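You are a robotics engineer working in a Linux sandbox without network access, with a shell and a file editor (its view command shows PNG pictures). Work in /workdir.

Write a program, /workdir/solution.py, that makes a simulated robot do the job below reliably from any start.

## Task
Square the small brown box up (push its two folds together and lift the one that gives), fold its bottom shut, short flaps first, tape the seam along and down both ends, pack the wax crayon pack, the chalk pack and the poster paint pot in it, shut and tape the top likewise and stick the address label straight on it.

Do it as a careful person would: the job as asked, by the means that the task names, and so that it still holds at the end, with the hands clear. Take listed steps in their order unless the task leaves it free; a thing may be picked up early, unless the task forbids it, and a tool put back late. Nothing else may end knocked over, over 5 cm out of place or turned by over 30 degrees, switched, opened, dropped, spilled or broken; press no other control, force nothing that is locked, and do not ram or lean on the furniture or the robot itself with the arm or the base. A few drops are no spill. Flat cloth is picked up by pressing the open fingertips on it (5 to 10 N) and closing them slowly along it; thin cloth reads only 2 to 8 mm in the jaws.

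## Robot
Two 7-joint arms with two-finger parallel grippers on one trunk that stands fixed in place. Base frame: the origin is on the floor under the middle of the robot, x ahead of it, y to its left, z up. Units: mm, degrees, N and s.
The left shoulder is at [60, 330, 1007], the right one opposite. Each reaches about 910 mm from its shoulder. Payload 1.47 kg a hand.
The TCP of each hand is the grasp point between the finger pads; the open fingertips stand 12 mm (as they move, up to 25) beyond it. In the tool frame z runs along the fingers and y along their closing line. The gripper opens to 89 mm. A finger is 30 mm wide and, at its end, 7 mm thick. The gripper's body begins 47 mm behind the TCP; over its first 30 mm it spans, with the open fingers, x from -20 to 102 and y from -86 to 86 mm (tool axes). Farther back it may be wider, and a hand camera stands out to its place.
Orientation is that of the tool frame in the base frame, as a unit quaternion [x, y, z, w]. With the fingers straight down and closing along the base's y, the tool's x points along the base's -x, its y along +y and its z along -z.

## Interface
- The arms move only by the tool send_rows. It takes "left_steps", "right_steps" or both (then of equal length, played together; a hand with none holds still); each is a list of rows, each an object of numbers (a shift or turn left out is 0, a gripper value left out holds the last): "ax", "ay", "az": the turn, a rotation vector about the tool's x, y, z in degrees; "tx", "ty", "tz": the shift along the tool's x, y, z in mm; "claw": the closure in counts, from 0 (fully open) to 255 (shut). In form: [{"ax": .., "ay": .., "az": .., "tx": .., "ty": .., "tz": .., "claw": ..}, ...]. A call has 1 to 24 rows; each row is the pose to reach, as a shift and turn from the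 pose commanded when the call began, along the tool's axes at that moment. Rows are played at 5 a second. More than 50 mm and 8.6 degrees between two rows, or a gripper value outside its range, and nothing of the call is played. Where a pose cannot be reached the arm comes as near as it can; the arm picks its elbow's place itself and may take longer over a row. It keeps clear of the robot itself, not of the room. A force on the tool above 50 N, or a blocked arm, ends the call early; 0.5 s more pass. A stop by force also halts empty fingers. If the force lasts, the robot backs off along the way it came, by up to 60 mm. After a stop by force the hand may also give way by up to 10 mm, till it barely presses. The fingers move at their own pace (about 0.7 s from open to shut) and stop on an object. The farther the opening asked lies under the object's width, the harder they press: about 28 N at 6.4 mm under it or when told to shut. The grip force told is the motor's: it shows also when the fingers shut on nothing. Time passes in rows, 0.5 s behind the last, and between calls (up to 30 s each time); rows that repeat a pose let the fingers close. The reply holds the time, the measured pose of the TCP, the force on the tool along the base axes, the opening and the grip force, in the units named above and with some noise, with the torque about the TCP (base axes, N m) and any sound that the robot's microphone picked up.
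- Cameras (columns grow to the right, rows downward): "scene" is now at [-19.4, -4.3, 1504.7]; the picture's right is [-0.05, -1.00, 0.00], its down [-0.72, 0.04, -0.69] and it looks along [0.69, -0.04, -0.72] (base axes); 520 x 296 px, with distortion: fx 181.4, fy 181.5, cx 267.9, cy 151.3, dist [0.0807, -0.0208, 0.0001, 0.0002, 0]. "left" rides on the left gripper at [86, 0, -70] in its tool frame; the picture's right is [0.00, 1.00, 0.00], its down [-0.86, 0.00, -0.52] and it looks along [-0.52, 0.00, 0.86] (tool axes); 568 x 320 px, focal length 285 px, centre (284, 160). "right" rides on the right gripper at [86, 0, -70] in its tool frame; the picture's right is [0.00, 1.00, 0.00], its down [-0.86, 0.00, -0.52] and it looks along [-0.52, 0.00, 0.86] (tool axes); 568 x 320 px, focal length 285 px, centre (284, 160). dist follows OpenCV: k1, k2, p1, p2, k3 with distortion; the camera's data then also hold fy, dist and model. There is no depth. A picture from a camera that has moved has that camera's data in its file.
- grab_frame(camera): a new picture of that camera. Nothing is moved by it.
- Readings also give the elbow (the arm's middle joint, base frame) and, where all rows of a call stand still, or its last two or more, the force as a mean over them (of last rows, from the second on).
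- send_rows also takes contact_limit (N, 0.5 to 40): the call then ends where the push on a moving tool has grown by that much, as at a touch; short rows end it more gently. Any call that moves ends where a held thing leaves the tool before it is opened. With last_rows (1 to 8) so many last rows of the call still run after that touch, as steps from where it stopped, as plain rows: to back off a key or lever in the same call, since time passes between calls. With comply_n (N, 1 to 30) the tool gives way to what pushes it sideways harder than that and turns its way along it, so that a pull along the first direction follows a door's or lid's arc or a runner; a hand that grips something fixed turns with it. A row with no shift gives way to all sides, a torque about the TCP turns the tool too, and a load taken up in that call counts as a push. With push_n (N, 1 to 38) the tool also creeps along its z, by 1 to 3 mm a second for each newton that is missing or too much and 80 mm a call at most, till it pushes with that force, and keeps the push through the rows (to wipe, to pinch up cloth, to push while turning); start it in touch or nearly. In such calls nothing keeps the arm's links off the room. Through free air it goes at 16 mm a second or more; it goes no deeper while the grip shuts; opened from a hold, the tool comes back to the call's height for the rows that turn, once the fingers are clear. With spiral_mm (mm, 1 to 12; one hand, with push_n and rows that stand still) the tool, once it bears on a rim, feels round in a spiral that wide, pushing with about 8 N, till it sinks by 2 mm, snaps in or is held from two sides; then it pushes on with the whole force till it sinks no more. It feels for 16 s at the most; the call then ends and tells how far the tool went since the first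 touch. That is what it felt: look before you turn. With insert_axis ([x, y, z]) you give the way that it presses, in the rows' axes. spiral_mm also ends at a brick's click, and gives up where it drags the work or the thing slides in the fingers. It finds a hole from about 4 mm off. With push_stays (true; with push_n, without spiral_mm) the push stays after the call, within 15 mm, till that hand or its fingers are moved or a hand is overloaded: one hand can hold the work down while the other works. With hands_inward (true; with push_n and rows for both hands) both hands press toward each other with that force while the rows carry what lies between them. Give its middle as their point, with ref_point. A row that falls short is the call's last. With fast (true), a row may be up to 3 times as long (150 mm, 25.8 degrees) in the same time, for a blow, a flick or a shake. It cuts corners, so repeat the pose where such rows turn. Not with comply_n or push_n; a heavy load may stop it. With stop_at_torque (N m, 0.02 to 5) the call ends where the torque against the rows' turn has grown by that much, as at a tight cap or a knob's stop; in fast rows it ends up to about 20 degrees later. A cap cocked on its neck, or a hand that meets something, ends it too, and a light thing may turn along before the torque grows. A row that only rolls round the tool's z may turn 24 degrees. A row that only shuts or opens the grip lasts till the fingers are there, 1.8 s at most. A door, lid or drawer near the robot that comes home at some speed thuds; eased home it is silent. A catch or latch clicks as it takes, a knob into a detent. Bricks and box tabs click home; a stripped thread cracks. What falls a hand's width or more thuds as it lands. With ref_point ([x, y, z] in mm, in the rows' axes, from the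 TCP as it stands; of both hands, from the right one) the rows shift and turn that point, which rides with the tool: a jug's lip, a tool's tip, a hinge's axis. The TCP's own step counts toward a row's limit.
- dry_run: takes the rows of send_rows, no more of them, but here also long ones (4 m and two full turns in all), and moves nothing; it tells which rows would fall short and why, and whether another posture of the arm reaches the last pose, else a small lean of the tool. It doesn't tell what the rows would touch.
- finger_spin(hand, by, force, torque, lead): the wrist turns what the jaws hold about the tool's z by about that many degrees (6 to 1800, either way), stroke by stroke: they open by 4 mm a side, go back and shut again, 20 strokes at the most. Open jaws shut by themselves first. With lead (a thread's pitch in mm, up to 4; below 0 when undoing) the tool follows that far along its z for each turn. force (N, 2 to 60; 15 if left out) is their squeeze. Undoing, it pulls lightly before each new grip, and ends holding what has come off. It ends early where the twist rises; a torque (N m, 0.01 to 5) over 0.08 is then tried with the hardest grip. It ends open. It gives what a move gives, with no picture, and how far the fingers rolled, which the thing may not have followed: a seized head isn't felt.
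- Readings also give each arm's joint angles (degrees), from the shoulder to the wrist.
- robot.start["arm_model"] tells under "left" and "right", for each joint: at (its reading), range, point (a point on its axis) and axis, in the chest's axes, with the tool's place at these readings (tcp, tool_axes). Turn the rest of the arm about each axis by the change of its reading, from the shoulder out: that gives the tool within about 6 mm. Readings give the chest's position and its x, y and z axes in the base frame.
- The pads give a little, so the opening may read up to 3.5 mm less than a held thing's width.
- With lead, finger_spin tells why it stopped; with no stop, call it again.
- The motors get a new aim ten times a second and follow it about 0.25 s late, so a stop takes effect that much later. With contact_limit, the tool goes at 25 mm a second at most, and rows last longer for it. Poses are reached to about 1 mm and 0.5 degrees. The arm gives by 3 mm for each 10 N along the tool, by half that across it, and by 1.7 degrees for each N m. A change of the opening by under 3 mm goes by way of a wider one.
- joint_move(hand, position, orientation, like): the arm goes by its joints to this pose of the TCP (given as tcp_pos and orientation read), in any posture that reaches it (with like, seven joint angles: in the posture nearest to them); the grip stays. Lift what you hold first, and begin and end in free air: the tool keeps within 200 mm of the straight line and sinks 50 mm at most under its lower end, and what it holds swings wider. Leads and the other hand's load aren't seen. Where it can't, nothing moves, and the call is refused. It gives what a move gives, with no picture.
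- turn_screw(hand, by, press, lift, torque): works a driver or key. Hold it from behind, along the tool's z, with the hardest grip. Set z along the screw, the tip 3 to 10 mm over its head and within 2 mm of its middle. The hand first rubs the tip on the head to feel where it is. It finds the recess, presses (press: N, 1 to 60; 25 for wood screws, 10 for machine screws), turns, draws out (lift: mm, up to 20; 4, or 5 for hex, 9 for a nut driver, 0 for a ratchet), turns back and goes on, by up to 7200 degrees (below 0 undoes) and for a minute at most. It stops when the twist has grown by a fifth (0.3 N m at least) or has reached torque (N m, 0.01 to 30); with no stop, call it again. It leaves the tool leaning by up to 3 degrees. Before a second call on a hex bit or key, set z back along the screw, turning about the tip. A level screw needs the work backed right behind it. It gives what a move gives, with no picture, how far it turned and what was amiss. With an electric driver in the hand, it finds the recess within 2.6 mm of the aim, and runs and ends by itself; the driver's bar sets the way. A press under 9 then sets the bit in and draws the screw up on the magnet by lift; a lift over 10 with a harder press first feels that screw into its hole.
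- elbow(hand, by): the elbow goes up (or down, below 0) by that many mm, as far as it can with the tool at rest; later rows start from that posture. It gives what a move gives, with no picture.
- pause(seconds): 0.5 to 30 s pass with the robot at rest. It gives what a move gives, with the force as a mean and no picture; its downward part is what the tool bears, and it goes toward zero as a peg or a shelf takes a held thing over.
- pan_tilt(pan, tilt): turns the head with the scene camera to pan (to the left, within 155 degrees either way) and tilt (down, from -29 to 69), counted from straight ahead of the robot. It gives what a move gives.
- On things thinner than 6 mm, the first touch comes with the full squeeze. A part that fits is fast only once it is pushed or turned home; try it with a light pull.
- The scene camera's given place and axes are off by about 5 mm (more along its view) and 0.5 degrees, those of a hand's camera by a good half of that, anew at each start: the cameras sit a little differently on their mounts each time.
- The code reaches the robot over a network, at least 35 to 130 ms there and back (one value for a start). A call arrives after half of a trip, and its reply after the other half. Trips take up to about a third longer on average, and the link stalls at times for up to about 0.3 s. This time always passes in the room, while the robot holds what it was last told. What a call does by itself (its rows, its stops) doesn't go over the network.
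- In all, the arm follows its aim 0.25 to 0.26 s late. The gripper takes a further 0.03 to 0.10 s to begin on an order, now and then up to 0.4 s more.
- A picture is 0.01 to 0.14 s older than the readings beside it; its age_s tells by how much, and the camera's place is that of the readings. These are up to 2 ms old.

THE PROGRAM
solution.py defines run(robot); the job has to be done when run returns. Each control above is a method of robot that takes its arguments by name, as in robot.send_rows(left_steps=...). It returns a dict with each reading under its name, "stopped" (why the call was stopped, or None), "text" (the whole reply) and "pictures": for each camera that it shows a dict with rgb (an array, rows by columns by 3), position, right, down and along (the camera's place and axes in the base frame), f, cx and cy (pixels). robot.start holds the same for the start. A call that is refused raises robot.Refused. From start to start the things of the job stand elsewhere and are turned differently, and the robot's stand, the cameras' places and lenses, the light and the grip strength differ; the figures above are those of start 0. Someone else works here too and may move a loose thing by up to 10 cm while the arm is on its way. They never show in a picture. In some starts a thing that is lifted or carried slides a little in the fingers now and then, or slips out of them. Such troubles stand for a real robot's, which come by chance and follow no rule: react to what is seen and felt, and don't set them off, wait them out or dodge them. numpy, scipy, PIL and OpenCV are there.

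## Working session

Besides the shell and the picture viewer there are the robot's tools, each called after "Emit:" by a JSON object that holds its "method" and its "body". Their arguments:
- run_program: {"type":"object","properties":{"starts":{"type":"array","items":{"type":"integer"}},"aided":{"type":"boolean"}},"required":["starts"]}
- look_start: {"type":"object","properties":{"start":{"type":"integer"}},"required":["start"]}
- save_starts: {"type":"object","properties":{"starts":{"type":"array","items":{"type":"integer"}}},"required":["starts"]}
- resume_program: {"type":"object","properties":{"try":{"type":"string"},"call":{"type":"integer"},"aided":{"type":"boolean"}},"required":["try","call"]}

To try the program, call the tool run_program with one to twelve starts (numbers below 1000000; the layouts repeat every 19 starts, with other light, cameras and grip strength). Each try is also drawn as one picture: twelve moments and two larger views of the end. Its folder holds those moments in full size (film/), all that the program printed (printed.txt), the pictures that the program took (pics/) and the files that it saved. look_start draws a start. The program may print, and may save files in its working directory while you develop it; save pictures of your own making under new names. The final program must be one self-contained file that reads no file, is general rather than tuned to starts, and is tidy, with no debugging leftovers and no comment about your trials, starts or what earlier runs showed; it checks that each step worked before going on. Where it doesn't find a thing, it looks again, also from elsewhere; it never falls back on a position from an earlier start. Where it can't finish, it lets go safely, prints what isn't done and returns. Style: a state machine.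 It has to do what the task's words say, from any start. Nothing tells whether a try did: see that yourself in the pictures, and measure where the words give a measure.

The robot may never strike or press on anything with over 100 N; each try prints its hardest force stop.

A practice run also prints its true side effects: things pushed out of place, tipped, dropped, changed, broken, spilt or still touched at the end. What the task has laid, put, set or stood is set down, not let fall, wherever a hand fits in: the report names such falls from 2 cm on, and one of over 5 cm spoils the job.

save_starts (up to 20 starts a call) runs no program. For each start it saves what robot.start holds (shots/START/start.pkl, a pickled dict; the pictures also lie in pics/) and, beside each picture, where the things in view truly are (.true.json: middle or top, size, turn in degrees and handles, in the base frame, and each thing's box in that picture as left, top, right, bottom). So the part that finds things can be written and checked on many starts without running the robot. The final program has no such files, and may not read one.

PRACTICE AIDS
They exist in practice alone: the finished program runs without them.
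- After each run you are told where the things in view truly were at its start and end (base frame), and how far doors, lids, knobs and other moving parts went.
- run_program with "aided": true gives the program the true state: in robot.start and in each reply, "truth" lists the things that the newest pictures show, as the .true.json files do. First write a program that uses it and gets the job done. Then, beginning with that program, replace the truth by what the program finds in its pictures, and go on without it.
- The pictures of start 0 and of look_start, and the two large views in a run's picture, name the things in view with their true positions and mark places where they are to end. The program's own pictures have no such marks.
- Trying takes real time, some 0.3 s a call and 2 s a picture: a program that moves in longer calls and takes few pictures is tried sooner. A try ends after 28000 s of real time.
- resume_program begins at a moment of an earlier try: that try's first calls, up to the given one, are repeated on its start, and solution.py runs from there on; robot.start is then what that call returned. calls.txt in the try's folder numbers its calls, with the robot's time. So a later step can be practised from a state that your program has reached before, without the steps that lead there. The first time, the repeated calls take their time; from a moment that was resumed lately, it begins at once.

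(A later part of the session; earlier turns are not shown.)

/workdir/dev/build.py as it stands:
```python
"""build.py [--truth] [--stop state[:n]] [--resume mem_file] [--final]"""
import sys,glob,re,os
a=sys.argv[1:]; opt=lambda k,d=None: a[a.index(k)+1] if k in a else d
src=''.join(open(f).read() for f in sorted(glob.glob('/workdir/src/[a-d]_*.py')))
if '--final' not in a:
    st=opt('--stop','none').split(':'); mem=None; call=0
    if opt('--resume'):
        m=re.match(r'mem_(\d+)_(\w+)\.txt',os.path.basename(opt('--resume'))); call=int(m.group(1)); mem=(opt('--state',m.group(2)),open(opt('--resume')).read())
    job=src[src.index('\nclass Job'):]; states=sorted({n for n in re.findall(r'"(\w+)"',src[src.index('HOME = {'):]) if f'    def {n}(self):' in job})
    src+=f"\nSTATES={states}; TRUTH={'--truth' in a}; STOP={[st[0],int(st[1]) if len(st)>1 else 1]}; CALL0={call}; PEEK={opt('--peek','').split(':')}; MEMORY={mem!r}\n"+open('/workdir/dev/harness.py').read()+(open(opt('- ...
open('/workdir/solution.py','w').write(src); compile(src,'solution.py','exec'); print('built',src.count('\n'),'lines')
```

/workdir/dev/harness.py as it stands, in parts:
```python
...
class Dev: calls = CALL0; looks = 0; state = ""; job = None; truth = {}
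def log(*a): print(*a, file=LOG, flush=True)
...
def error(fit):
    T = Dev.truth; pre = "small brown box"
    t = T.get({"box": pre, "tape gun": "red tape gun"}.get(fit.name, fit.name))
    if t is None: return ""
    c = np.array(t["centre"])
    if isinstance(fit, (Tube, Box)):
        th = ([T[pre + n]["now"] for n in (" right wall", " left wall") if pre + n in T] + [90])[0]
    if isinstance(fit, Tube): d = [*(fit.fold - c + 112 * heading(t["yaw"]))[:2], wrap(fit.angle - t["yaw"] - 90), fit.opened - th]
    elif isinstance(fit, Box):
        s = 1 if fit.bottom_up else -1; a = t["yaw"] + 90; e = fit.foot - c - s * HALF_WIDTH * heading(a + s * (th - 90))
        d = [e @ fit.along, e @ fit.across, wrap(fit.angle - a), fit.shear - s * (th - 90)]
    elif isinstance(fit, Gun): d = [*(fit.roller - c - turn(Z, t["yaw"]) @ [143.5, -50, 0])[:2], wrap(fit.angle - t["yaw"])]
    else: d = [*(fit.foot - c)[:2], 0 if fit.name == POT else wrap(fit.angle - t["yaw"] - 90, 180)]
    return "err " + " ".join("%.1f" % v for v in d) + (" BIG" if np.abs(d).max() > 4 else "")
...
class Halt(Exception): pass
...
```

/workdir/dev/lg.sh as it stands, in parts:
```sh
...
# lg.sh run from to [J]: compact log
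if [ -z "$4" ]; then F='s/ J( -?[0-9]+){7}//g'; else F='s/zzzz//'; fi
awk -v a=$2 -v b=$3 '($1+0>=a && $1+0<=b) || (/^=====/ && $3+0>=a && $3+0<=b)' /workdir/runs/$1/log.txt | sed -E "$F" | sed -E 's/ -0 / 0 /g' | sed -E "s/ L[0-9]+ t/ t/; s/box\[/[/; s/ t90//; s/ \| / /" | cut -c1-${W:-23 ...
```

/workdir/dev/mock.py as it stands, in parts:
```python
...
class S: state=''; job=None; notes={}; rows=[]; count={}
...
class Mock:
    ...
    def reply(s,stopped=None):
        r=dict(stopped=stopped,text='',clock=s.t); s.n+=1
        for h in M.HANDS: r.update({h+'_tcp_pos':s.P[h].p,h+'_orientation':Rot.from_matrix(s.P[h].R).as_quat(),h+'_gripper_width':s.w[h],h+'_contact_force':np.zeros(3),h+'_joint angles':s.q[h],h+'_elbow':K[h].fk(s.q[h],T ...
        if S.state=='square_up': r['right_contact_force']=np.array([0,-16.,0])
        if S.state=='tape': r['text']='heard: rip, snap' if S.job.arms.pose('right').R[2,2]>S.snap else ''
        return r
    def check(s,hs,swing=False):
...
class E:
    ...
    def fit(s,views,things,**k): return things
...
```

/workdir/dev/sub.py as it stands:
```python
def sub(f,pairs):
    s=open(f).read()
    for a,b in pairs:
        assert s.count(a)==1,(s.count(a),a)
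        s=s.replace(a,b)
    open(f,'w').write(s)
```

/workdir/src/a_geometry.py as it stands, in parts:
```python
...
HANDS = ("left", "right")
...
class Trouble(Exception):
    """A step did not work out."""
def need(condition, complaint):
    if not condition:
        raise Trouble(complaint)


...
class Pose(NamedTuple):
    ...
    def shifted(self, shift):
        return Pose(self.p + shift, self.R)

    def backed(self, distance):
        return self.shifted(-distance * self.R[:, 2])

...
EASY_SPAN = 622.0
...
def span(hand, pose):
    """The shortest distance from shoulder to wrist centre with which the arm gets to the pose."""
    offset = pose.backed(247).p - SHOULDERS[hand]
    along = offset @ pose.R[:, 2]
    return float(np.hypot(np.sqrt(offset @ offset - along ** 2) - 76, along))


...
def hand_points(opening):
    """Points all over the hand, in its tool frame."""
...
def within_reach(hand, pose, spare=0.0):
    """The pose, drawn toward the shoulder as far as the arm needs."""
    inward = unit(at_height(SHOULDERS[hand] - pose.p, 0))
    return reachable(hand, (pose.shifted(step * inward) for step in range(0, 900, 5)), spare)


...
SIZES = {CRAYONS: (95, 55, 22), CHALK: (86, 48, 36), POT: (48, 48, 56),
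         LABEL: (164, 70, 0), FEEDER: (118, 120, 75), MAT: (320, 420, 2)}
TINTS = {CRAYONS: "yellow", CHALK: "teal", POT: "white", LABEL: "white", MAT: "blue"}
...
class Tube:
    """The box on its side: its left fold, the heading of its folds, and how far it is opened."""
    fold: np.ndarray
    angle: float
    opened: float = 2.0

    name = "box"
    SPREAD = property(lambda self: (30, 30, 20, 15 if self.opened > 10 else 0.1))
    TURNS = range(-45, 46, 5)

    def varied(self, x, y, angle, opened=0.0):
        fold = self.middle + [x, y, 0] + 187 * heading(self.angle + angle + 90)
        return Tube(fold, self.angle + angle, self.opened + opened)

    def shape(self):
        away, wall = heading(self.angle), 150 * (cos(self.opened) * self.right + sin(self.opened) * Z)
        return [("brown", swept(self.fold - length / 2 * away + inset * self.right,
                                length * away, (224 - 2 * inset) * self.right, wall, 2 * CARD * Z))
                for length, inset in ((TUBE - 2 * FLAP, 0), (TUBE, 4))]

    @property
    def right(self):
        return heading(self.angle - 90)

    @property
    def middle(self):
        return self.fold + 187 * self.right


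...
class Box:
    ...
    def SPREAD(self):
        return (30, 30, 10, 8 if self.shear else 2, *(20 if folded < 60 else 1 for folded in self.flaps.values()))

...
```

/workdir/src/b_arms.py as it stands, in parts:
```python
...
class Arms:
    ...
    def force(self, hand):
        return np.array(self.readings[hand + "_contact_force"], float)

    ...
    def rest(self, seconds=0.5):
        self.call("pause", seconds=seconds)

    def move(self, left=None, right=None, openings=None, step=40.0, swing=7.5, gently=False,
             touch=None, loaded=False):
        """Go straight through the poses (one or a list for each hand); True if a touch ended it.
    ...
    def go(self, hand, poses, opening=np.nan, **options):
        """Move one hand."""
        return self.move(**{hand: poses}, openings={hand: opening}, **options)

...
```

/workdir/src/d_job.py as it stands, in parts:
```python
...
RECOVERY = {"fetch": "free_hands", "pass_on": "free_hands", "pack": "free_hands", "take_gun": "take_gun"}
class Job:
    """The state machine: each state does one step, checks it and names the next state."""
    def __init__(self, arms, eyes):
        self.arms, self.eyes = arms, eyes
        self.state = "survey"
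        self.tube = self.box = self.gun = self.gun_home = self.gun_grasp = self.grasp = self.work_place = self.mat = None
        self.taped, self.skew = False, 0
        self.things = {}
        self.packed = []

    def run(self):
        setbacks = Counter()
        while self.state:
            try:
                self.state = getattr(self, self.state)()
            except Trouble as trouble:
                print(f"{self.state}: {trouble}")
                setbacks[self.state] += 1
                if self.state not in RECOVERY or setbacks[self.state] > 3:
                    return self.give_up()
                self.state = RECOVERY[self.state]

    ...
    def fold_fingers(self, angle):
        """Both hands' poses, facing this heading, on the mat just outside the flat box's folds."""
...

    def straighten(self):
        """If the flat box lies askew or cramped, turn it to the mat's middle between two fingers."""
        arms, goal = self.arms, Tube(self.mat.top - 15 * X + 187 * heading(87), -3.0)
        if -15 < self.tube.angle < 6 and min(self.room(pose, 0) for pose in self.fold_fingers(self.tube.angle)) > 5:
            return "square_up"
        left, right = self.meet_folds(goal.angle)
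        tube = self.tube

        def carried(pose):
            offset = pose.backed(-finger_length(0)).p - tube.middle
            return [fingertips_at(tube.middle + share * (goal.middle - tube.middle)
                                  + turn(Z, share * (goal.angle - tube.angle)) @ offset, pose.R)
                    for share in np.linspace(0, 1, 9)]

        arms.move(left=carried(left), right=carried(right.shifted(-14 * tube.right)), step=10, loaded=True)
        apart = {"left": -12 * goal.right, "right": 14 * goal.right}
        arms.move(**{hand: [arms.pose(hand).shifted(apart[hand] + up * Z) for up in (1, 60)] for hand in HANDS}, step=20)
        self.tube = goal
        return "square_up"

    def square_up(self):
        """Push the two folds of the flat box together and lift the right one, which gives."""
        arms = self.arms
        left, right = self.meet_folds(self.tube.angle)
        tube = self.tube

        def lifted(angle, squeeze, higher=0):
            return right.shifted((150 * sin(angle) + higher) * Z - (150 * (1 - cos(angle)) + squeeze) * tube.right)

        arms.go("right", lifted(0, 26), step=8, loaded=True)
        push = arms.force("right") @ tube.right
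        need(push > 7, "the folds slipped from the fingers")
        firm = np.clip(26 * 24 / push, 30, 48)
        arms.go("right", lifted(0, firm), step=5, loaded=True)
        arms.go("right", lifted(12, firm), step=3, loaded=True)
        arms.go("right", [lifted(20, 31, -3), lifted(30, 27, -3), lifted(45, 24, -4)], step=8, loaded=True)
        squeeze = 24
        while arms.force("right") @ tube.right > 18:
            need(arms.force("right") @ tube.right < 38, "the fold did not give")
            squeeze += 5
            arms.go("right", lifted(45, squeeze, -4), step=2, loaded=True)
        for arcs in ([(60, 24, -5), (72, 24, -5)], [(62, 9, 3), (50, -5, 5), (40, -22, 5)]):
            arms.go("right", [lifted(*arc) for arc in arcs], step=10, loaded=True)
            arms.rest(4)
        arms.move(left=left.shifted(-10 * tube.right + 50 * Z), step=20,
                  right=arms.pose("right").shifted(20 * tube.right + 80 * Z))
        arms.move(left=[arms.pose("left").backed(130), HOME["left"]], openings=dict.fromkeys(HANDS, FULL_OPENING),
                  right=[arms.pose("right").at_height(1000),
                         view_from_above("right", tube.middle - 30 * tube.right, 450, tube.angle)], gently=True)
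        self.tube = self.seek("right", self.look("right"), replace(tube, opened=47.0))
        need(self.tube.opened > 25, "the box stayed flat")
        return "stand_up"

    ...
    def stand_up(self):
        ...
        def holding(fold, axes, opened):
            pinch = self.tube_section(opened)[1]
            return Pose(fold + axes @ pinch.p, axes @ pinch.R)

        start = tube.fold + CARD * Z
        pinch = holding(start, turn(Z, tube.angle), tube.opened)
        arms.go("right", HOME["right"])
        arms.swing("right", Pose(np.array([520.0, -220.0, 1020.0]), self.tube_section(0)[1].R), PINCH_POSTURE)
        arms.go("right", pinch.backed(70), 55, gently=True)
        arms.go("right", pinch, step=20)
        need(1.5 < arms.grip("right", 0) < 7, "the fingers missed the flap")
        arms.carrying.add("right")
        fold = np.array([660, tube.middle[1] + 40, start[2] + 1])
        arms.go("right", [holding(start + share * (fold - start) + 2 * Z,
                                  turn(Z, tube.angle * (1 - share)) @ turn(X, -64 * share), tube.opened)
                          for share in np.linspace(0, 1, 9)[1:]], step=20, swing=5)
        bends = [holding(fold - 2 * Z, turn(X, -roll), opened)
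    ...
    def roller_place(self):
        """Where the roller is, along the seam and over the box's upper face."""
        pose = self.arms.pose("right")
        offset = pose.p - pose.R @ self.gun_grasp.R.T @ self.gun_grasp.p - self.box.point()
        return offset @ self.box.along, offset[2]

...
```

Emit:
{"method": "resume_program", "body": {"try": "047_start23", "call": 339, "aided": true}}

```text
start 23: the program ran to its end; ended at 814 s after 3 calls; force stops 2, the hardest at 52 N; side effects: parcel chalk is still touched; picture: runs/056_start23/film.png
truly, at the start (base frame, mm): small brown box middle [644.0, -276.0, 734.0], turned -59.0 degrees; wax crayon pack middle [555.0, 53.0, 741.0], turned 115.0 degrees; small brown box inside top [605.0, -299.0, 810.0], turned -59.0 degrees; chalk pack middle [743.0, 209.0, 748.0], turned -41.0 degrees; poster paint pot middle [639.0, -38.0, 758.0], turned -5.0 degrees; address label middle [685.0, 70.0, 805.0], turned -91.0 degrees; small yellow t-shirt middle [731.0, 510.0, 737.0]; small brown box left bottom flap middle [553.0, -289.0, 740.0], turned to 0.0 degrees (shut 90.0, open 0.0); small brown box front bottom flap middle [567.0, -322.0, 734.0], turned to 0.0 degrees (shut 90.0, open 0.0); folded yellow t-shirt middle [721.0, 867.0, 761.0], turned -89.0 degrees; folded yellow t-shirt middle [720.0, 870.0, 740.0], turned -91.0 degrees; small brown box left wall middle [625.0, -246.0, 740.0], turned to 2.0 degrees (shut 90.0, open 0.0)
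truly, at the end (base frame, mm): wax crayon pack middle [555.0, -244.0, 761.0], turned -98.0 degrees; small brown box inside top [617.0, -183.0, 812.0], turned -93.0 degrees; chalk pack middle [566.0, -222.0, 785.0], turned 84.0 degrees; poster paint pot middle [650.0, -273.0, 775.0], turned 106.0 degrees; address label middle [685.0, 70.0, 805.0], turned -91.0 degrees; small brown box back bottom flap middle [564.0, -331.0, 744.0], turned to 2.8 degrees (shut 90.0, open 0.0); small brown box left wall middle [664.0, -152.0, 741.0], turned to 2.0 degrees (shut 90.0, open 0.0); small brown box back wall middle [653.0, -336.0, 746.0], turned to 178.0 degrees (shut 90.0, open 0.0); small brown box back top flap middle [742.0, -342.0, 746.0], turned to 0.1 degrees (shut 90.0, open 0.0); small brown box left top flap middle [749.0, -157.0, 741.0], turned to 0.0 degrees (shut 90.0, open 0.0); box leaflet middle [1037.0, -250.0, 863.0], turned -97.0 degrees; label feeder middle [686.0, 70.0, 767.0], turned -91.0 degrees; red tape gun middle [694.0, -628.0, 759.0], turned 4.0 degrees
truly, parts that move: small brown box left bottom flap turns from 90 (shut) to 0 (open) degrees: 0 at the start, 0 to 0.4 on the way, 0 at the end; small brown box front bottom flap turns from 90 (shut) to 0 (open) degrees: 0 at the start, 0 to 0.3 on the way, 0.3 at the end; small brown box left wall turns from 90 (shut) to 0 (open) degrees: 2 at the start, 2 to 2 on the way, 2 at the end; small brown box back bottom flap turns from 90 (shut) to 0 (open) degrees: 0 at the start, 0 to 4 on the way, 2.8 at the end; small brown box back wall turns from 90 (shut) to 0 (open) degrees: 178 at the start, 178 to 178 on the way, 178 at the end; small brown box back top flap turns from 90 (shut) to 0 (open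) degrees: 0 at the start, 0 to 0.1 on the way, 0.1 at the end; small brown box front top flap turns from 90 (shut) to 0 (open) degrees: 0 at the start, 0 to 0.3 on the way, 0.2 at the end; small brown box left top flap turns from 90 (shut) to 0 (open) degrees: 0 at the start, 0 to 0 on the way, 0 at the end
tape: the roller did not meet the box
Not done: tape
END tape 342
```

```bash
cd /workdir; cat dev/x1.py; grep -n "EXP" runs/054_start26/log.txt | cut -c1-220 | head -30; sed -n '/===== square_up/,/===== stand_up/p' runs/047_start23/log.txt | sed -E 's/ J( -?[0-9]+){7}//g' | cut -c1-200
```

```text
def square_up(self):
    arms = self.arms; Dev.state = "square_up"
    def st():
        T = things_of(arms.readings); return "%.1f" % T.get("small brown box right wall", {"now": -1})["now"]
    def tube_now():
        t = things_of(arms.readings)["small brown box"]
        return Tube(at_height(np.array(t["centre"]) - 112 * heading(t["yaw"]), 732), t["yaw"] + 90)
    left, right = self.meet_folds(self.tube.angle); tube = self.tube
    log("pitch", np.degrees(np.arcsin(left.R[0, 2])), np.degrees(np.arcsin(right.R[0, 2])))
    LP, RP = np.degrees(np.arcsin(left.R[0, 2])), np.degrees(np.arcsin(right.R[0, 2]))
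    def corner(R, direction):
        c = np.array([[x, y, finger_length(0)] for x in (-15, 15) for y in (-6.5, 6.5)]) @ R.T
        return c[np.argmax(c @ (direction - 0.5 * Z))]
    for llean, roll, lup, lean, rup in VARIANTS:
        arms.move(left=arms.pose("left").shifted(-15 * tube.right + 10 * Z), right=arms.pose("right").shifted(25 * tube.right + 10 * Z), step=8)
        tube = tube_now(); A = turn(Z, tube.angle)
        RL = A @ turn(Y, -LP) @ turn(X, -llean) @ upright(0) @ turn(Z, -roll)
        RR = A @ turn(Y, -RP) @ turn(X, lean) @ upright(-90)
        goal = at_height(tube.fold, 732) + (tube.fold[1] + 85) * tube.right
        L = Pose(goal + lup * Z - corner(RL, tube.right), RL); Rr = Pose(goal + 374 * tube.right + rup * Z - corner(RR, -tube.right), RR)
        off = max(0, tube.fold[1] + 85) + 8
        arms.move(left=L.shifted(-off * tube.right + 10 * Z), right=Rr.shifted(20 * tube.right + 10 * Z))
        arms.move(left=L.shifted(-off * tube.right + 2 * Z), right=Rr.shifted(20 * tube.right), step=5)
        arms.move(left=L, right=Rr.shifted(2 * tube.right), step=8); out = []; log('EXP err', arms.pose('left').p[2] - L.p[2], arms.pose('right').p[2] - Rr.p[2]); Rr0 = Rr; Rr = Rr.shifted((Rr.p[2] - arms.pose('right').p[2]) * Z)
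        for sq in (24, 33, 43, 55, 68):
            base = Rr.shifted(-sq * tube.right)
            arms.go("right", base, step=6, loaded=True); a = st(); f = arms.force("right")
            arms.go("right", base.shifted(14 * Z), step=3, loaded=True); b = st()
            out.append("%.0fN %s>%s" % (-f[1], a, b))
            if float(b) > 5:
                arms.go("right", Rr.shifted(-66 * tube.right + 14 * Z), step=5, loaded=True); out.append("then %s %s" % (ints(arms.force("right")), st())); break
            arms.go("right", base, step=3, loaded=True)
        log("EXP", (llean, roll, lup, lean, rup), *out, arms.pose("left").p[2] - L.p[2], arms.pose("right").p[2] - Rr.p[2])
        arms.go("right", Rr.shifted(10 * tube.right + 14 * Z), step=6, loaded=True); arms.rest(3); log("EXP   after", st())
    raise Halt()
VARIANTS = [(10,0,2.5,2,2),(10,0,2.5,2,4),(10,0,2.5,2,6),(10,0,2.5,2,7.5),(10,0,0,2,4),(10,0,0,2,6),(10,0,0,-3,6),(10,0,2.5,-3,6),(10,0,0,2,9)]
Job.square_up = square_up
16:EXP err 2.91675420427282 -0.7443690280344981
32:EXP (10, 0, 2.5, 2, 2) 6N 2.0>2.0 6N 2.0>2.0 6N 2.0>2.0 6N 2.0>2.0 7N 2.0>2.0 5.91675420427282 0.41126194393098103
35:EXP   after 2.0
40:EXP err 2.91675420427282 0.15563097196547915
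56:EXP (10, 0, 2.5, 2, 4) 9N 2.0>2.0 15N 2.0>2.0 9N 2.0>2.0 11N 2.0>2.0 11N 2.0>2.0 5.41675420427282 0.911261943930981
59:EXP   after 2.0
64:EXP err 3.2167542042727746 0.2556309719655019
80:EXP (10, 0, 2.5, 2, 6) 9N 2.0>2.0 11N 2.0>2.0 10N 2.0>2.0 10N 2.0>2.0 10N 2.0>2.0 5.41675420427282 0.6112619439309128
83:EXP   after 2.0
88:EXP err -2.2832457957272254 0.05563097196545641
95:EXP (10, 0, 2.5, 2, 7.5) 10N 2.0>2.0 15N 2.0>7.6 then -2 -29 4 8.8 -2.3832457957271345 18.611261943930913
98:EXP   after 2.0
103:EXP err 0.2167542042727746 0.2556309719655019
113:EXP (10, 0, 0, 2, 4) 10N 2.0>2.0 14N 2.0>2.0 19N 2.1>7.7 then -2 -28 3 8.3 0.11675420427286554 17.611261943930913
116:EXP   after 2.0
121:EXP err 0.2167542042727746 -0.04436902803456633
128:EXP (10, 0, 0, 2, 6) 10N 2.0>2.0 15N 2.1>7.5 then -2 -29 3 8.7 0.3167542042727973 18.411261943930867
131:EXP   after 2.0
136:EXP err 0.11675420427286554 0.16687235571862402
146:EXP (10, 0, 0, -3, 6) 10N 2.0>2.0 14N 2.0>2.0 19N 2.3>7.9 then -1 -30 3 8.6 0.0167542042728428 18.133744711437316
149:EXP   after 2.0
154:EXP err 0.0167542042728428 1.7668723557186468
170:EXP (10, 0, 2.5, -3, 6) 9N 2.0>2.0 12N 2.0>2.0 16N 2.0>2.0 23N 2.0>2.0 29N 2.0>2.0 0.2167542042727746 3.433744711437271
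173:EXP   after 2.0
178:EXP err 0.41675420427282006 0.2556309719655019
188:EXP (10, 0, 0, 2, 9) 10N 2.0>2.0 15N 2.0>2.0 20N 2.4>8.0 then -1 -28 2 8.7 0.41675420427282006 18.81126194393096
191:EXP   after 2.0
===== square_up 28
29 L936 t70 |l 686 -104 914 F 0 1 0 w89 |r 644 -518 929 F 1 -0 0 w89 | box[662 -225 734] y-93 t0 rw=2
30 LOOK v030_square_up_r box[662 -225 734] y-93 t0 rw=2
31 LOOK v031_square_up_l box[662 -225 734] y-93 t0 rw=2
31 SEE box sup 0.97 659 -300 732 a-3.5 opened 3 err 2.3 -0.0 -0.5 1.3 cpu 0.1
32 L936 t72 |l 684 -96 785 F 0 -0 1 w0 |r 639 -507 780 F 1 1 -0 w0 | box[662 -225 734] y-93 t0 rw=2
33 L936 t75 |l 686 -94 760 F -1 2 1 w0 | box[662 -225 734] y-93 t0 rw=2 TOUCH
34 L936 t76 |r 637 -507 758 F -2 1 0 w0 | box[662 -225 734] y-93 t0 rw=2 TOUCH
35 L936 t78 |l 684 -106 761 F -0 2 2 w0 |r 638 -496 760 F -0 -3 -0 w0 | box[662 -225 734] y-93 t0 rw=2
36 L942 t79 |r 637 -482 760 F -2 -16 -1 w0 |(l F 2 14 2) | box[666 -212 734] y-94 t0 rw=2
37 L946 t80 |r 637 -475 760 F -3 -22 1 w0 |(l F 2 18 5) | box[668 -205 734] y-95 t0 rw=2
38 L947 t83 |r 639 -471 793 F -3 -20 3 w0 |(l F 2 20 5) | box[668 -205 734] y-95 t0 rw=15
39 L948 t86 |r 643 -436 868 F -1 -10 7 w0 |(l F 2 13 2) | box[667 -214 734] y-94 t0 rw=49
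40 L955 t89 |r 646 -372 897 F -0 -6 -0 w0 |(l F -1 6 2) | box[659 -275 737] y-93 t1 rw=100
41 L956 t93 |(l F -2 6 2) |(r F -1 -6 0) | box[659 -275 738] y-94 t1 rw=100
42 L955 t97 |r 639 -481 862 F 0 0 -0 w0 |(l F -1 -0 2) | box[660 -243 734] y-94 t0 rw=48
43 L956 t101 | box[660 -243 734] y-94 t0 rw=48
44 L957 t103 |l 685 -97 809 F 1 -0 -0 w0 |r 639 -501 941 F 1 0 0 w0 | box[660 -243 734] y-94 t0 rw=48
45 L959 t109 |l 590 320 1055 F 0 0 1 w89 |r 623 -274 1075 F -0 1 0 w89 | box[660 -243 734] y-94 t0 rw=48
46 L959 t110 |l 589 330 1059 F 1 0 0 w89 |r 623 -267 1077 F -0 0 -1 w89 | box[660 -243 734] y-94 t0 rw=48
47 LOOK v047_square_up_r box[660 -243 734] y-94 t0
47 SEE box sup 0.84 656 -319 732 a-3.8 opened 50 err 0.6 -1.4 0.2 47.6 BIG cpu 0.1
===== stand_up 47
```

```bash
cd /workdir; cat dev/mock.py; tail -42 runs/054_start26/log.txt | sed -E 's/ J( -?[0-9]+){7}//g' | cut -c1-200
```

```text
import sys,glob,pickle,numpy as np
sys.path.insert(0,'/workdir/dev')
from scipy.spatial.transform import Rotation as Rot
from scipy.spatial import cKDTree
from kin import Kin, load as kload
import tab
src=''.join(open(f).read() for f in sorted(glob.glob('/workdir/src/[a-d]_*.py')))
import types; M=types.ModuleType('sol'); sys.modules['sol']=M; exec(compile(src,'sol','exec'),M.__dict__)
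M.need=lambda c,m:None
np.set_printoptions(precision=0,suppress=True,linewidth=190)
K=kload(0)
def jac(k,q):
    pp,RR,P,A=k.fk(q,True); return pp,RR,np.vstack([np.cross(A,pp-P).T,200*A.T]),P
def step(k,q,pose):
    for it in range(12):
        pp,RR,J,P=jac(k,q); e=np.r_[pose.p-pp,200*Rot.from_matrix(pose.R@RR.T).as_rotvec()]
        n=np.linalg.norm(e)
        if n<.7: break
        free=np.ones(7,bool)
        for _ in range(3):
            Jf=J*free; dq=np.degrees(Jf.T@np.linalg.solve(Jf@Jf.T+25*np.eye(6),e*min(1,18/n))); bad=(q+dq<k.rng[:,0]+1)|(q+dq>k.rng[:,1]-1)
            if not (bad&free).any(): break
            free&=~bad
        q=np.clip(q+dq,k.rng[:,0]+1,k.rng[:,1]-1)
    return q,n,np.linalg.svd(J*(np.minimum(q-k.rng[:,0],k.rng[:,1]-q)>2),compute_uv=False)[-1],P
def margin(k,q):
    m=np.minimum(q-k.rng[:,0],k.rng[:,1]-q); return m.min(),int(m.argmin())+1
def track(h,q,poses):
    k=K[h]; out=[]
    for p in poses:
        q0=q; q,e,sv,P=step(k,q,p); out.append((q,e,sv,margin(k,q)[0],P[3],P[4]))
    return out
def solutions(h,pose,n=150,seed=0):
    k=K[h]; rng=np.random.default_rng(seed); S=[]
    for _ in range(n):
        q,e=k.ik(pose.p,pose.R,rng.uniform(k.rng[:,0]+15,k.rng[:,1]-15),40)
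        if e<.5 and all(np.abs(q-s).max()>12 for s in S): S.append(q)
    return S
def nearest(h,pose,like):
    k=K[h]; like=np.array(like,float); q,e=k.ik(pose.p,pose.R,like,60); C=[q] if e<.5 else []
    if not C or np.linalg.norm(q-like)>50: C+=sorted(solutions(h,pose,30),key=lambda q:np.linalg.norm(q-like))[:2]
    out=[]
    for q in C:
        for _ in range(40):
            J=jac(k,q)[2]; n=np.linalg.svd(J)[2][-1]; d=np.clip(n@(like-q),-6,6)
            q2=step(k,q+d*n*.7,pose)[0]
            if abs(d)<.5 or margin(k,q2)[0]<2: break
            q=q2
        out.append(q)
    return min(out,key=lambda q:np.linalg.norm(q-like))
class S: state=''; job=None; notes={}; rows=[]; count={}
def line():
    f=sys._getframe()
    while f and f.f_code.co_name!=S.state: f=f.f_back
    return f.f_lineno if f else 0
def note(kind,val,bad,extra=''):
    if bad:
        k=(S.state+str(S.count[S.state]),kind)
        if k not in S.notes or bad>S.notes[k][0]: S.notes[k]=(bad,round(val),'L%d'%line(),extra)
class Mock:
    class Refused(Exception): pass
    def __init__(s,i,check=True):
        s.start=pickle.load(open(f'/workdir/shots/{i}/start.pkl','rb')); s.docheck=check
        s.q={h:np.array(s.start[h+'_joint angles']) for h in M.HANDS}; s.w=dict(left=89.,right=89.)
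        s.P={h:M.Pose(np.array(s.start[h+'_tcp_pos']),Rot.from_quat(s.start[h+'_orientation']).as_matrix()) for h in M.HANDS}; s.t=0; s.n=0
    def reply(s,stopped=None):
        r=dict(stopped=stopped,text='',clock=s.t); s.n+=1
        for h in M.HANDS: r.update({h+'_tcp_pos':s.P[h].p,h+'_orientation':Rot.from_matrix(s.P[h].R).as_quat(),h+'_gripper_width':s.w[h],h+'_contact_force':np.zeros(3),h+'_joint angles':s.q[h],h+'_elbow':K[h].fk(s.q[h],True)[2][3]})
        if S.state=='square_up': r['right_contact_force']=np.array([0,-16.,0])
        if S.state=='tape': r['text']='heard: rip, snap' if S.job.arms.pose('right').R[2,2]>S.snap else ''
        return r
    def check(s,hs,swing=False):
        for h in hs:
            s.q[h],e,sv,P=step(K[h],s.q[h],s.P[h]); m,j=margin(K[h],s.q[h]); q=s.q[h]
            S.rows.append((S.state+str(S.count[S.state]),line(),h,s.P[h],q,swing))
            note(h[0]+' ik',e,max(0,e-2),q); note(h[0]+' j%d'%j,m,max(0,7-m),q); note(h[0]+' sv',sv,max(0,SV-sv)*(abs(q[4])+abs(q[0])>8),q)
        if not s.docheck: return
        pts={h:M.hand_points(round(s.w[h]))@s.P[h].R.T+s.P[h].p for h in M.HANDS}
        d=cKDTree(pts['left']).query(pts['right'])[0].min(); note('hands',d,max(0,22-d))
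        for h in hs:
            sp=M.span(h,s.P[h]); note(h[0]+' span',sp,max(0,sp-632,150-sp))
            if S.job.gun and S.state!='survey':
                for t in S.job.obstacles():
                    if t.name=='box' or (t.name in('gun','tape roll') and 'gun' in S.state) or (S.state in('fetch','pass_on','pack') and t.name==M.GOODS[min(2,len(S.job.packed))]) or (t.name==M.LABEL and 'label' in S.state): continue
                    d=t.distance(pts[h]); note(h[0]+' '+t.name,d,max(0,10-d))
            on=pts[h][pts[h][:,0]>490]
            if len(on) and S.state not in('square_up','straighten'): z=on[:,2].min()-730; note(h[0]+' table',z,max(0,-z))
    def send_rows(s,left_steps=None,right_steps=None,**kw):
        st={h:v for h,v in zip(M.HANDS,(left_steps,right_steps)) if v}; P0=dict(s.P); n=len(next(iter(st.values()))); assert n<=24
        for i in range(n):
            for h,rows in st.items():
                r=rows[i]; new=M.Pose(P0[h].p+P0[h].R@[r['tx'],r['ty'],r['tz']],P0[h].R@Rot.from_rotvec([r['ax'],r['ay'],r['az']],degrees=True).as_matrix())
                assert M.norm(new.p-s.P[h].p)<50 and M.norm(new.turn_to(s.P[h]))<8.6,(S.state,line())
                s.t+=max(.2,M.norm(new.p-s.P[h].p)/25*('contact_limit' in kw))/len(st); s.P[h]=new
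                if 'claw' in r: s.w[h]=89*(1-r['claw']/255)
            if S.state in('square_up','straighten') and kw.get('contact_limit')==3 and len(st)==1:
                h=next(iter(st)); low=(M.hand_points(0)@s.P[h].R.T+s.P[h].p)[:,2].min()
                if low<731.5: s.P[h]=s.P[h].shifted((732-low)*M.Z); s.check(st); return s.reply('as much as')
            s.check(st)
            if S.state=='tape' and 'right' in st and kw.get('contact_limit')==2 and S.job.roller_place()[0]>-126: return s.reply('as much as')
            if S.state=='tape' and 'right' in st and kw.get('contact_limit')==2.5 and S.job.roller_place()[1]<13: return s.reply('as much as')
        s.t+=.6; r=s.reply()
        if 'push_n' in kw: r[next(iter(st))+'_contact_force']=np.array([0,0,kw['push_n']*1.])
        return r
    def joint_move(s,hand,position,orientation,like):
        s.P[hand]=M.Pose(np.array(position),Rot.from_quat(orientation).as_matrix()); s.q[hand]=nearest(hand,s.P[hand],like); s.t+=4; s.check([hand],True); return s.reply()
    def elbow(s,hand,by):
        k=K[hand]; q=s.q[hand]; z=lambda q:k.fk(q,True)[2][3][2]; goal=z(q)+by
        for _ in range(200):
            if abs(z(q)-goal)<2: break
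            v=np.linalg.svd(jac(k,q)[2])[2][-1]; q=step(k,q+v*2*np.sign((z(q+v)-z(q))*(goal-z(q))),s.P[hand])[0]
        s.q[hand]=q; s.t+=3; return s.reply()
    def pause(s,seconds): return s.reply()
SV=22; S.snap=2
MATY={}
class E:
    def __init__(s,i,yaw=-5):
        s.T=T=tab.truth(i); s.yaw=yaw; s.n=0
        if i==16: s.T=T={**tab.truth(10),**s.T}
        t=T['small brown box']; g=T['red tape gun']
        s.first={n:M.Thing(n,M.at_height(T[n]['centre'],805 if n==M.LABEL else 730),M.wrap(T[n]['yaw']+90,180),M.SIZES[n]) for n in (*M.GOODS,M.LABEL)}
        s.first['box']=M.Tube(M.at_height(np.array(t['centre'])-112*M.heading(t['yaw']),732),t['yaw']+90)
        s.first['tape gun']=M.Gun(M.at_height(np.array(g['centre'])+M.turn(M.Z,g['yaw'])@[143.5,-50,0],759),g['yaw'])
        s.first[M.MAT]=M.Thing(M.MAT,np.array([727. if i in(7,13) else 677.5,MATY.get(i,s.first['box'].middle[1]),730]),0,M.SIZES[M.MAT])
    def view(s,arms,hand): s.n+=1
    def fit(s,views,things,**k): return things
    def best_fit(s,views,prior,extent=0): return 1,s.find(views,prior)
    def find(s,views,prior,extent=0):
        if S.state=='survey': return s.first[prior.name]
        if S.state=='fold_short_flaps' and prior.flaps['far']>90 and prior.bottom_up: return M.replace(prior,angle=prior.angle+s.yaw)
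        return prior
    def __getattr__(s,n): return lambda *a,**k:1
def play(i,check=True,yaw=-5):
    r=Mock(i,check); S.notes={}; S.rows=[]; S.count={}; job=S.job=M.Job(M.Arms(r),E(i,yaw)); state='survey'; seq=[]
    while state and len(seq)<60:
        S.state=state; seq.append(state); S.count[state]=S.count.get(state,0)+1
        try: state=getattr(job,state)()
        except Exception as e:
            import traceback; print(traceback.format_exc()[-600:]); break
    return r,job,seq
if __name__=='__main__':
    for i in [int(a) for a in sys.argv[1:] if a.isdigit()]:
        r,job,seq=play(i,'-k' not in sys.argv,(-1,-4,-8)[i%3])
        print('==',i,'t',round(r.t),'calls',r.n,'pics',job.eyes.n,'relays',seq.count('pass_on'),'guns',seq.count('take_gun'),'y',job.work_place[1])
        for k,v in S.notes.items(): print('  ',*k,*v[1:])
153 L1590 t278 |l 720 -59 770 F -0 -1 0 w0 |r 700 -507 788 F 0 -0 1 w0 | box[710 -192 734] y-93 t0 rw=2
154 L1597 t279 |l 719 -61 774 F -1 -0 -0 w0 |r 701 -493 775 F -0 -0 0 w0 | box[710 -192 734] y-93 t0 rw=2
155 L1598 t281 |l 719 -62 764 F -0 0 -0 w0 |r 701 -490 764 F -0 1 -0 w0 | box[710 -192 734] y-93 t0 rw=2
156 L1599 t283 |l 718 -74 763 F 0 0 0 w0 |r 701 -476 766 F 0 -1 -0 w0 | box[710 -193 734] y-93 t0 rw=2
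EXP err 0.0167542042728428 1.7668723557186468
157 L1602 t284 |r 702 -458 765 F -0 -9 1 w0 |(l F 0 8 2) | box[712 -185 734] y-93 t0 rw=2
158 L1603 t286 |r 701 -456 778 F -0 -8 -1 w0 |(l F -0 8 1) | box[712 -184 738] y-93 t2 rw=2
159 L1607 t288 |r 702 -457 765 F -1 -8 1 w0 |(l F -0 7 2) | box[712 -184 734] y-93 t0 rw=2
160 L1602 t289 |r 702 -453 765 F -2 -12 -0 w0 |(l F 0 12 2) | box[713 -180 734] y-93 t0 rw=2
161 L1603 t290 |r 701 -452 779 F -1 -12 0 w0 |(l F -0 12 1) | box[713 -179 738] y-94 t2 rw=2
162 L1607 t292 |r 702 -452 766 F 0 -11 1 w0 |(l F 0 12 2) | box[713 -179 734] y-93 t0 rw=2
163 L1602 t293 |r 702 -448 765 F -1 -16 1 w0 |(l F 1 14 4) | box[714 -175 734] y-94 t0 rw=2
164 L1603 t294 |r 702 -447 779 F 0 -16 0 w0 |(l F 0 16 2) | box[714 -175 738] y-94 t2 rw=2
165 L1607 t296 |r 701 -447 765 F -2 -18 0 w0 |(l F -1 16 3) | box[714 -175 734] y-94 t0 rw=2
166 L1602 t297 |r 702 -442 766 F -0 -23 0 w0 |(l F 0 21 4) | box[716 -169 734] y-94 t0 rw=2
167 L1603 t299 |r 701 -441 780 F -1 -22 0 w0 |(l F 1 22 4) | box[716 -169 738] y-94 t2 rw=2
168 L1607 t300 |r 702 -441 766 F -0 -22 0 w0 |(l F 1 22 4) | box[716 -169 734] y-94 t0 rw=2
169 L1602 t302 |r 701 -435 766 F -3 -29 0 w0 |(l F 0 27 4) | box[718 -163 734] y-94 t0 rw=2
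170 L1603 t303 |r 702 -434 780 F -2 -29 0 w0 |(l F 2 27 5) | box[718 -162 738] y-94 t2 rw=2
171 L1607 t305 |r 702 -435 766 F -1 -28 1 w0 |(l F 1 27 5) | box[718 -162 734] y-94 t0 rw=2
EXP (10, 0, 2.5, -3, 6) 9N 2.0>2.0 12N 2.0>2.0 16N 2.0>2.0 23N 2.0>2.0 29N 2.0>2.0 0.2167542042727746 3.433744711437271
172 L1609 t308 |r 701 -483 777 F -0 1 0 w0 | box[710 -194 734] y-93 t0 rw=2
173 L1609 t312 | box[710 -194 734] y-93 t0 rw=2
EXP   after 2.0
174 L1590 t313 |l 719 -59 773 F -0 -1 1 w0 |r 700 -508 788 F 0 0 0 w0 | box[710 -194 734] y-93 t0 rw=2
175 L1597 t314 |l 720 -63 770 F 1 -0 -1 w0 |r 702 -495 777 F -0 -0 -0 w0 | box[710 -194 734] y-93 t0 rw=2
176 L1598 t316 |l 719 -63 763 F -0 1 -1 w0 |r 700 -495 766 F -1 0 -0 w0 | box[710 -194 734] y-93 t0 rw=2
177 L1599 t317 |l 718 -74 761 F -1 1 1 w0 |r 701 -476 767 F 0 -0 -0 w0 | box[710 -195 734] y-93 t0 rw=2
EXP err 0.41675420427282006 0.2556309719655019
178 L1602 t318 |r 702 -460 767 F -2 -10 1 w0 |(l F 0 9 2) | box[712 -185 734] y-93 t0 rw=2
179 L1603 t320 |r 701 -459 781 F -1 -11 -0 w0 |(l F -1 8 2) | box[712 -184 738] y-93 t2 rw=2
180 L1607 t322 |r 701 -459 767 F 1 -10 -0 w0 |(l F -1 10 3) | box[712 -185 734] y-93 t0 rw=2
181 L1602 t322 |r 701 -456 767 F -0 -15 -0 w0 |(l F 0 12 2) | box[713 -181 734] y-93 t0 rw=2
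182 L1603 t324 |r 701 -455 781 F -0 -12 0 w0 |(l F 0 13 3) | box[713 -180 738] y-93 t2 rw=2
183 L1607 t326 |r 701 -455 768 F -0 -14 -0 w0 |(l F -0 13 3) | box[714 -180 734] y-93 t0 rw=2
184 L1602 t327 |r 701 -451 768 F -2 -20 0 w0 |(l F 0 17 4) | box[715 -176 734] y-94 t0 rw=2
185 L1603 t328 |r 702 -449 783 F -1 -16 2 w0 |(l F 1 18 4) | box[715 -176 734] y-94 t0 rw=8
186 L1606 t330 |r 702 -438 785 F -1 -28 2 w0 |(l F 1 27 6) | box[718 -166 734] y-94 t0 rw=9
EXP (10, 0, 0, 2, 9) 10N 2.0>2.0 15N 2.0>2.0 20N 2.4>8.0 then -1 -28 2 8.7 0.41675420427282006 18.81126194393096
187 L1609 t333 |r 701 -485 781 F 0 -0 0 w0 | box[710 -195 734] y-93 t0 rw=2
188 L1609 t337 | box[710 -195 734] y-93 t0 rw=2
EXP   after 2.0
```

```bash
cd /workdir; dev/py - <<'E'
import sys,re; sys.path.insert(0,'/workdir/dev')
from sub import sub
f='/workdir/src/d_job.py'; s=open(f).read()
a=s.index('        tube = self.tube\n        left, right = self.fold_fingers(angle + tube.angle - was.angle)'); b=s.index('    def straighten(self):')
s=s[:a]+'''        tube = self.tube
        left, right = self.fold_fingers(angle + tube.angle - was.angle)
        left, right = left.shifted(1.5 * Z), right.shifted(6.5 * Z)
        arms.move(left=[within_reach("left", left.shifted(110 * Z)), left.shifted(60 * Z), left.shifted(20 * Z)],
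                  right=[within_reach("right", right.shifted(110 * Z)), right.shifted(60 * Z), right.shifted(20 * Z)],
                  openings=dict.fromkeys(HANDS, 0))
        need(not arms.move(left=left, right=right, touch=4), "a finger came down on the box")
        left, right = left.shifted(12 * tube.right), right.shifted(-13 * tube.right)
        arms.move(left=left, right=right, step=6)
        return left, right

'''+s[b:]
a=s.index('        arms.go("right", lifted(0, 26), step=8, loaded=True)'); b=s.index('        arms.move(left=left.shifted(-10 * tube.right + 50 * Z), step=20,')
s=s[:a]+'''        arms.move(left=left.shifted(-1.7 * Z), right=right)     # any higher, and the fold would lock
        arms.go("right", lifted(0, 26), step=8, loaded=True)
        push = arms.force("right") @ tube.right
        need(push > 6, "the folds slipped from the fingers")
        firm = np.clip(26 * (28 + 3 * self.setbacks["square_up"]) / push, 35, 70)
        arms.go("right", lifted(0, firm), step=5, loaded=True)
        arms.go("right", lifted(12, firm), step=3, loaded=True)
        arms.go("right", [lifted(20, 0.75 * firm, -3), lifted(30, 0.55 * firm, -3), lifted(45, 24, -4)], step=8, loaded=True)
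        if arms.force("right") @ tube.right > 19:
            arms.go("right", [lifted(30, 24), lifted(0, 20), lifted(0, -8)], step=6, loaded=True)
            raise Trouble("the fold did not give")
        for arcs, seconds in (([(60, 24, -5), (76, 24, -5)], 8), ([(62, 9, 3), (50, -5, 5), (40, -22, 5)], 4)):
            arms.go("right", [lifted(*arc) for arc in arcs], step=10, loaded=True)
            arms.rest(seconds)
'''+s[b:]
open(f,'w').write(s)
sub(f,[('replace(tube, opened=47.0)','replace(tube, opened=44.0)'),
('arms.go("right", pinch.backed(70), 55, gently=True)','arms.go("right", pinch.backed(70), 46, gently=True)'),
('''        setbacks = Counter()
''',''),
('''                setbacks[self.state] += 1
                if self.state not in RECOVERY or setbacks[self.state] > 3:''','''                self.setbacks[self.state] += 1
                if self.state not in RECOVERY or self.setbacks[self.state] > 3:'''),
('''        self.packed = []

    def run''','''        self.packed = []
        self.setbacks = Counter()

    def run'''),
])
sub('/workdir/src/a_geometry.py',[('''    SPREAD = property(lambda self: (30, 30, 20, 15 if self.opened > 10 else 0.1))''','''    SPREAD = property(lambda self: (30, 30, 20, 15)[:3 + (self.opened > 10)])'''),
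('LABEL: (164, 70, 0)','LABEL: (167, 72.5, 0)')])
sub('/workdir/dev/harness.py',[('''+ [90])[0]''','''+ [fit.opened if isinstance(fit, Tube) else 90])[0]''')])
sub('/workdir/dev/mock.py',[('''            if S.state in('square_up','straighten') and kw.get('contact_limit')==3 and len(st)==1:
                h=next(iter(st)); low=(M.hand_points(0)@s.P[h].R.T+s.P[h].p)[:,2].min()
                if low<731.5: s.P[h]=s.P[h].shifted((732-low)*M.Z); s.check(st); return s.reply('as much as')
''','')])
E
cat > dev/x3.py <<'E'

def tape(self):
    arms, at = self.arms, self.gun_on_box; Dev.state = "tape"
    lean = next((lean for lean in (-15, -10) if span("right", at(-142, -58, lean)) < EASY_SPAN), -5); H = -58
    arms.go("right", [at(-150, 30, 5), at(-142, H, lean)], step=25, swing=6, gently=True)
    need(arms.go("right", at(-108, H, lean), touch=1), "the roller did not meet the box")
    log(arms.readings["text"])
    wall = self.roller_place()[0]
    self.box = box = replace(self.box, foot=self.box.foot + (wall + 125.3) * self.box.along)
    for d in (2, 4, 6, 8):
        arms.go("right", [at(-125.3 + d, H, lean)] * 4, step=2, loaded=True)
    for h in range(H + 8, 0, 8):
        arms.go("right", [at(-125.3 + 8, h, lean)] * 4, step=4, loaded=True)
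    for s, h, t in ((-116.5, 3, lean), (-114, 7, lean), (-110, 9, -5), (-102, 9, -5), (-90, 9, -5), (-70, 9, -5)):
        arms.go("right", [at(s, h, t)] * 4, step=3, loaded=True)
    raise Halt()
Job.tape = tape
E
dev/py dev/build.py --extra dev/x3.py
```

```text
built 1584 lines
```

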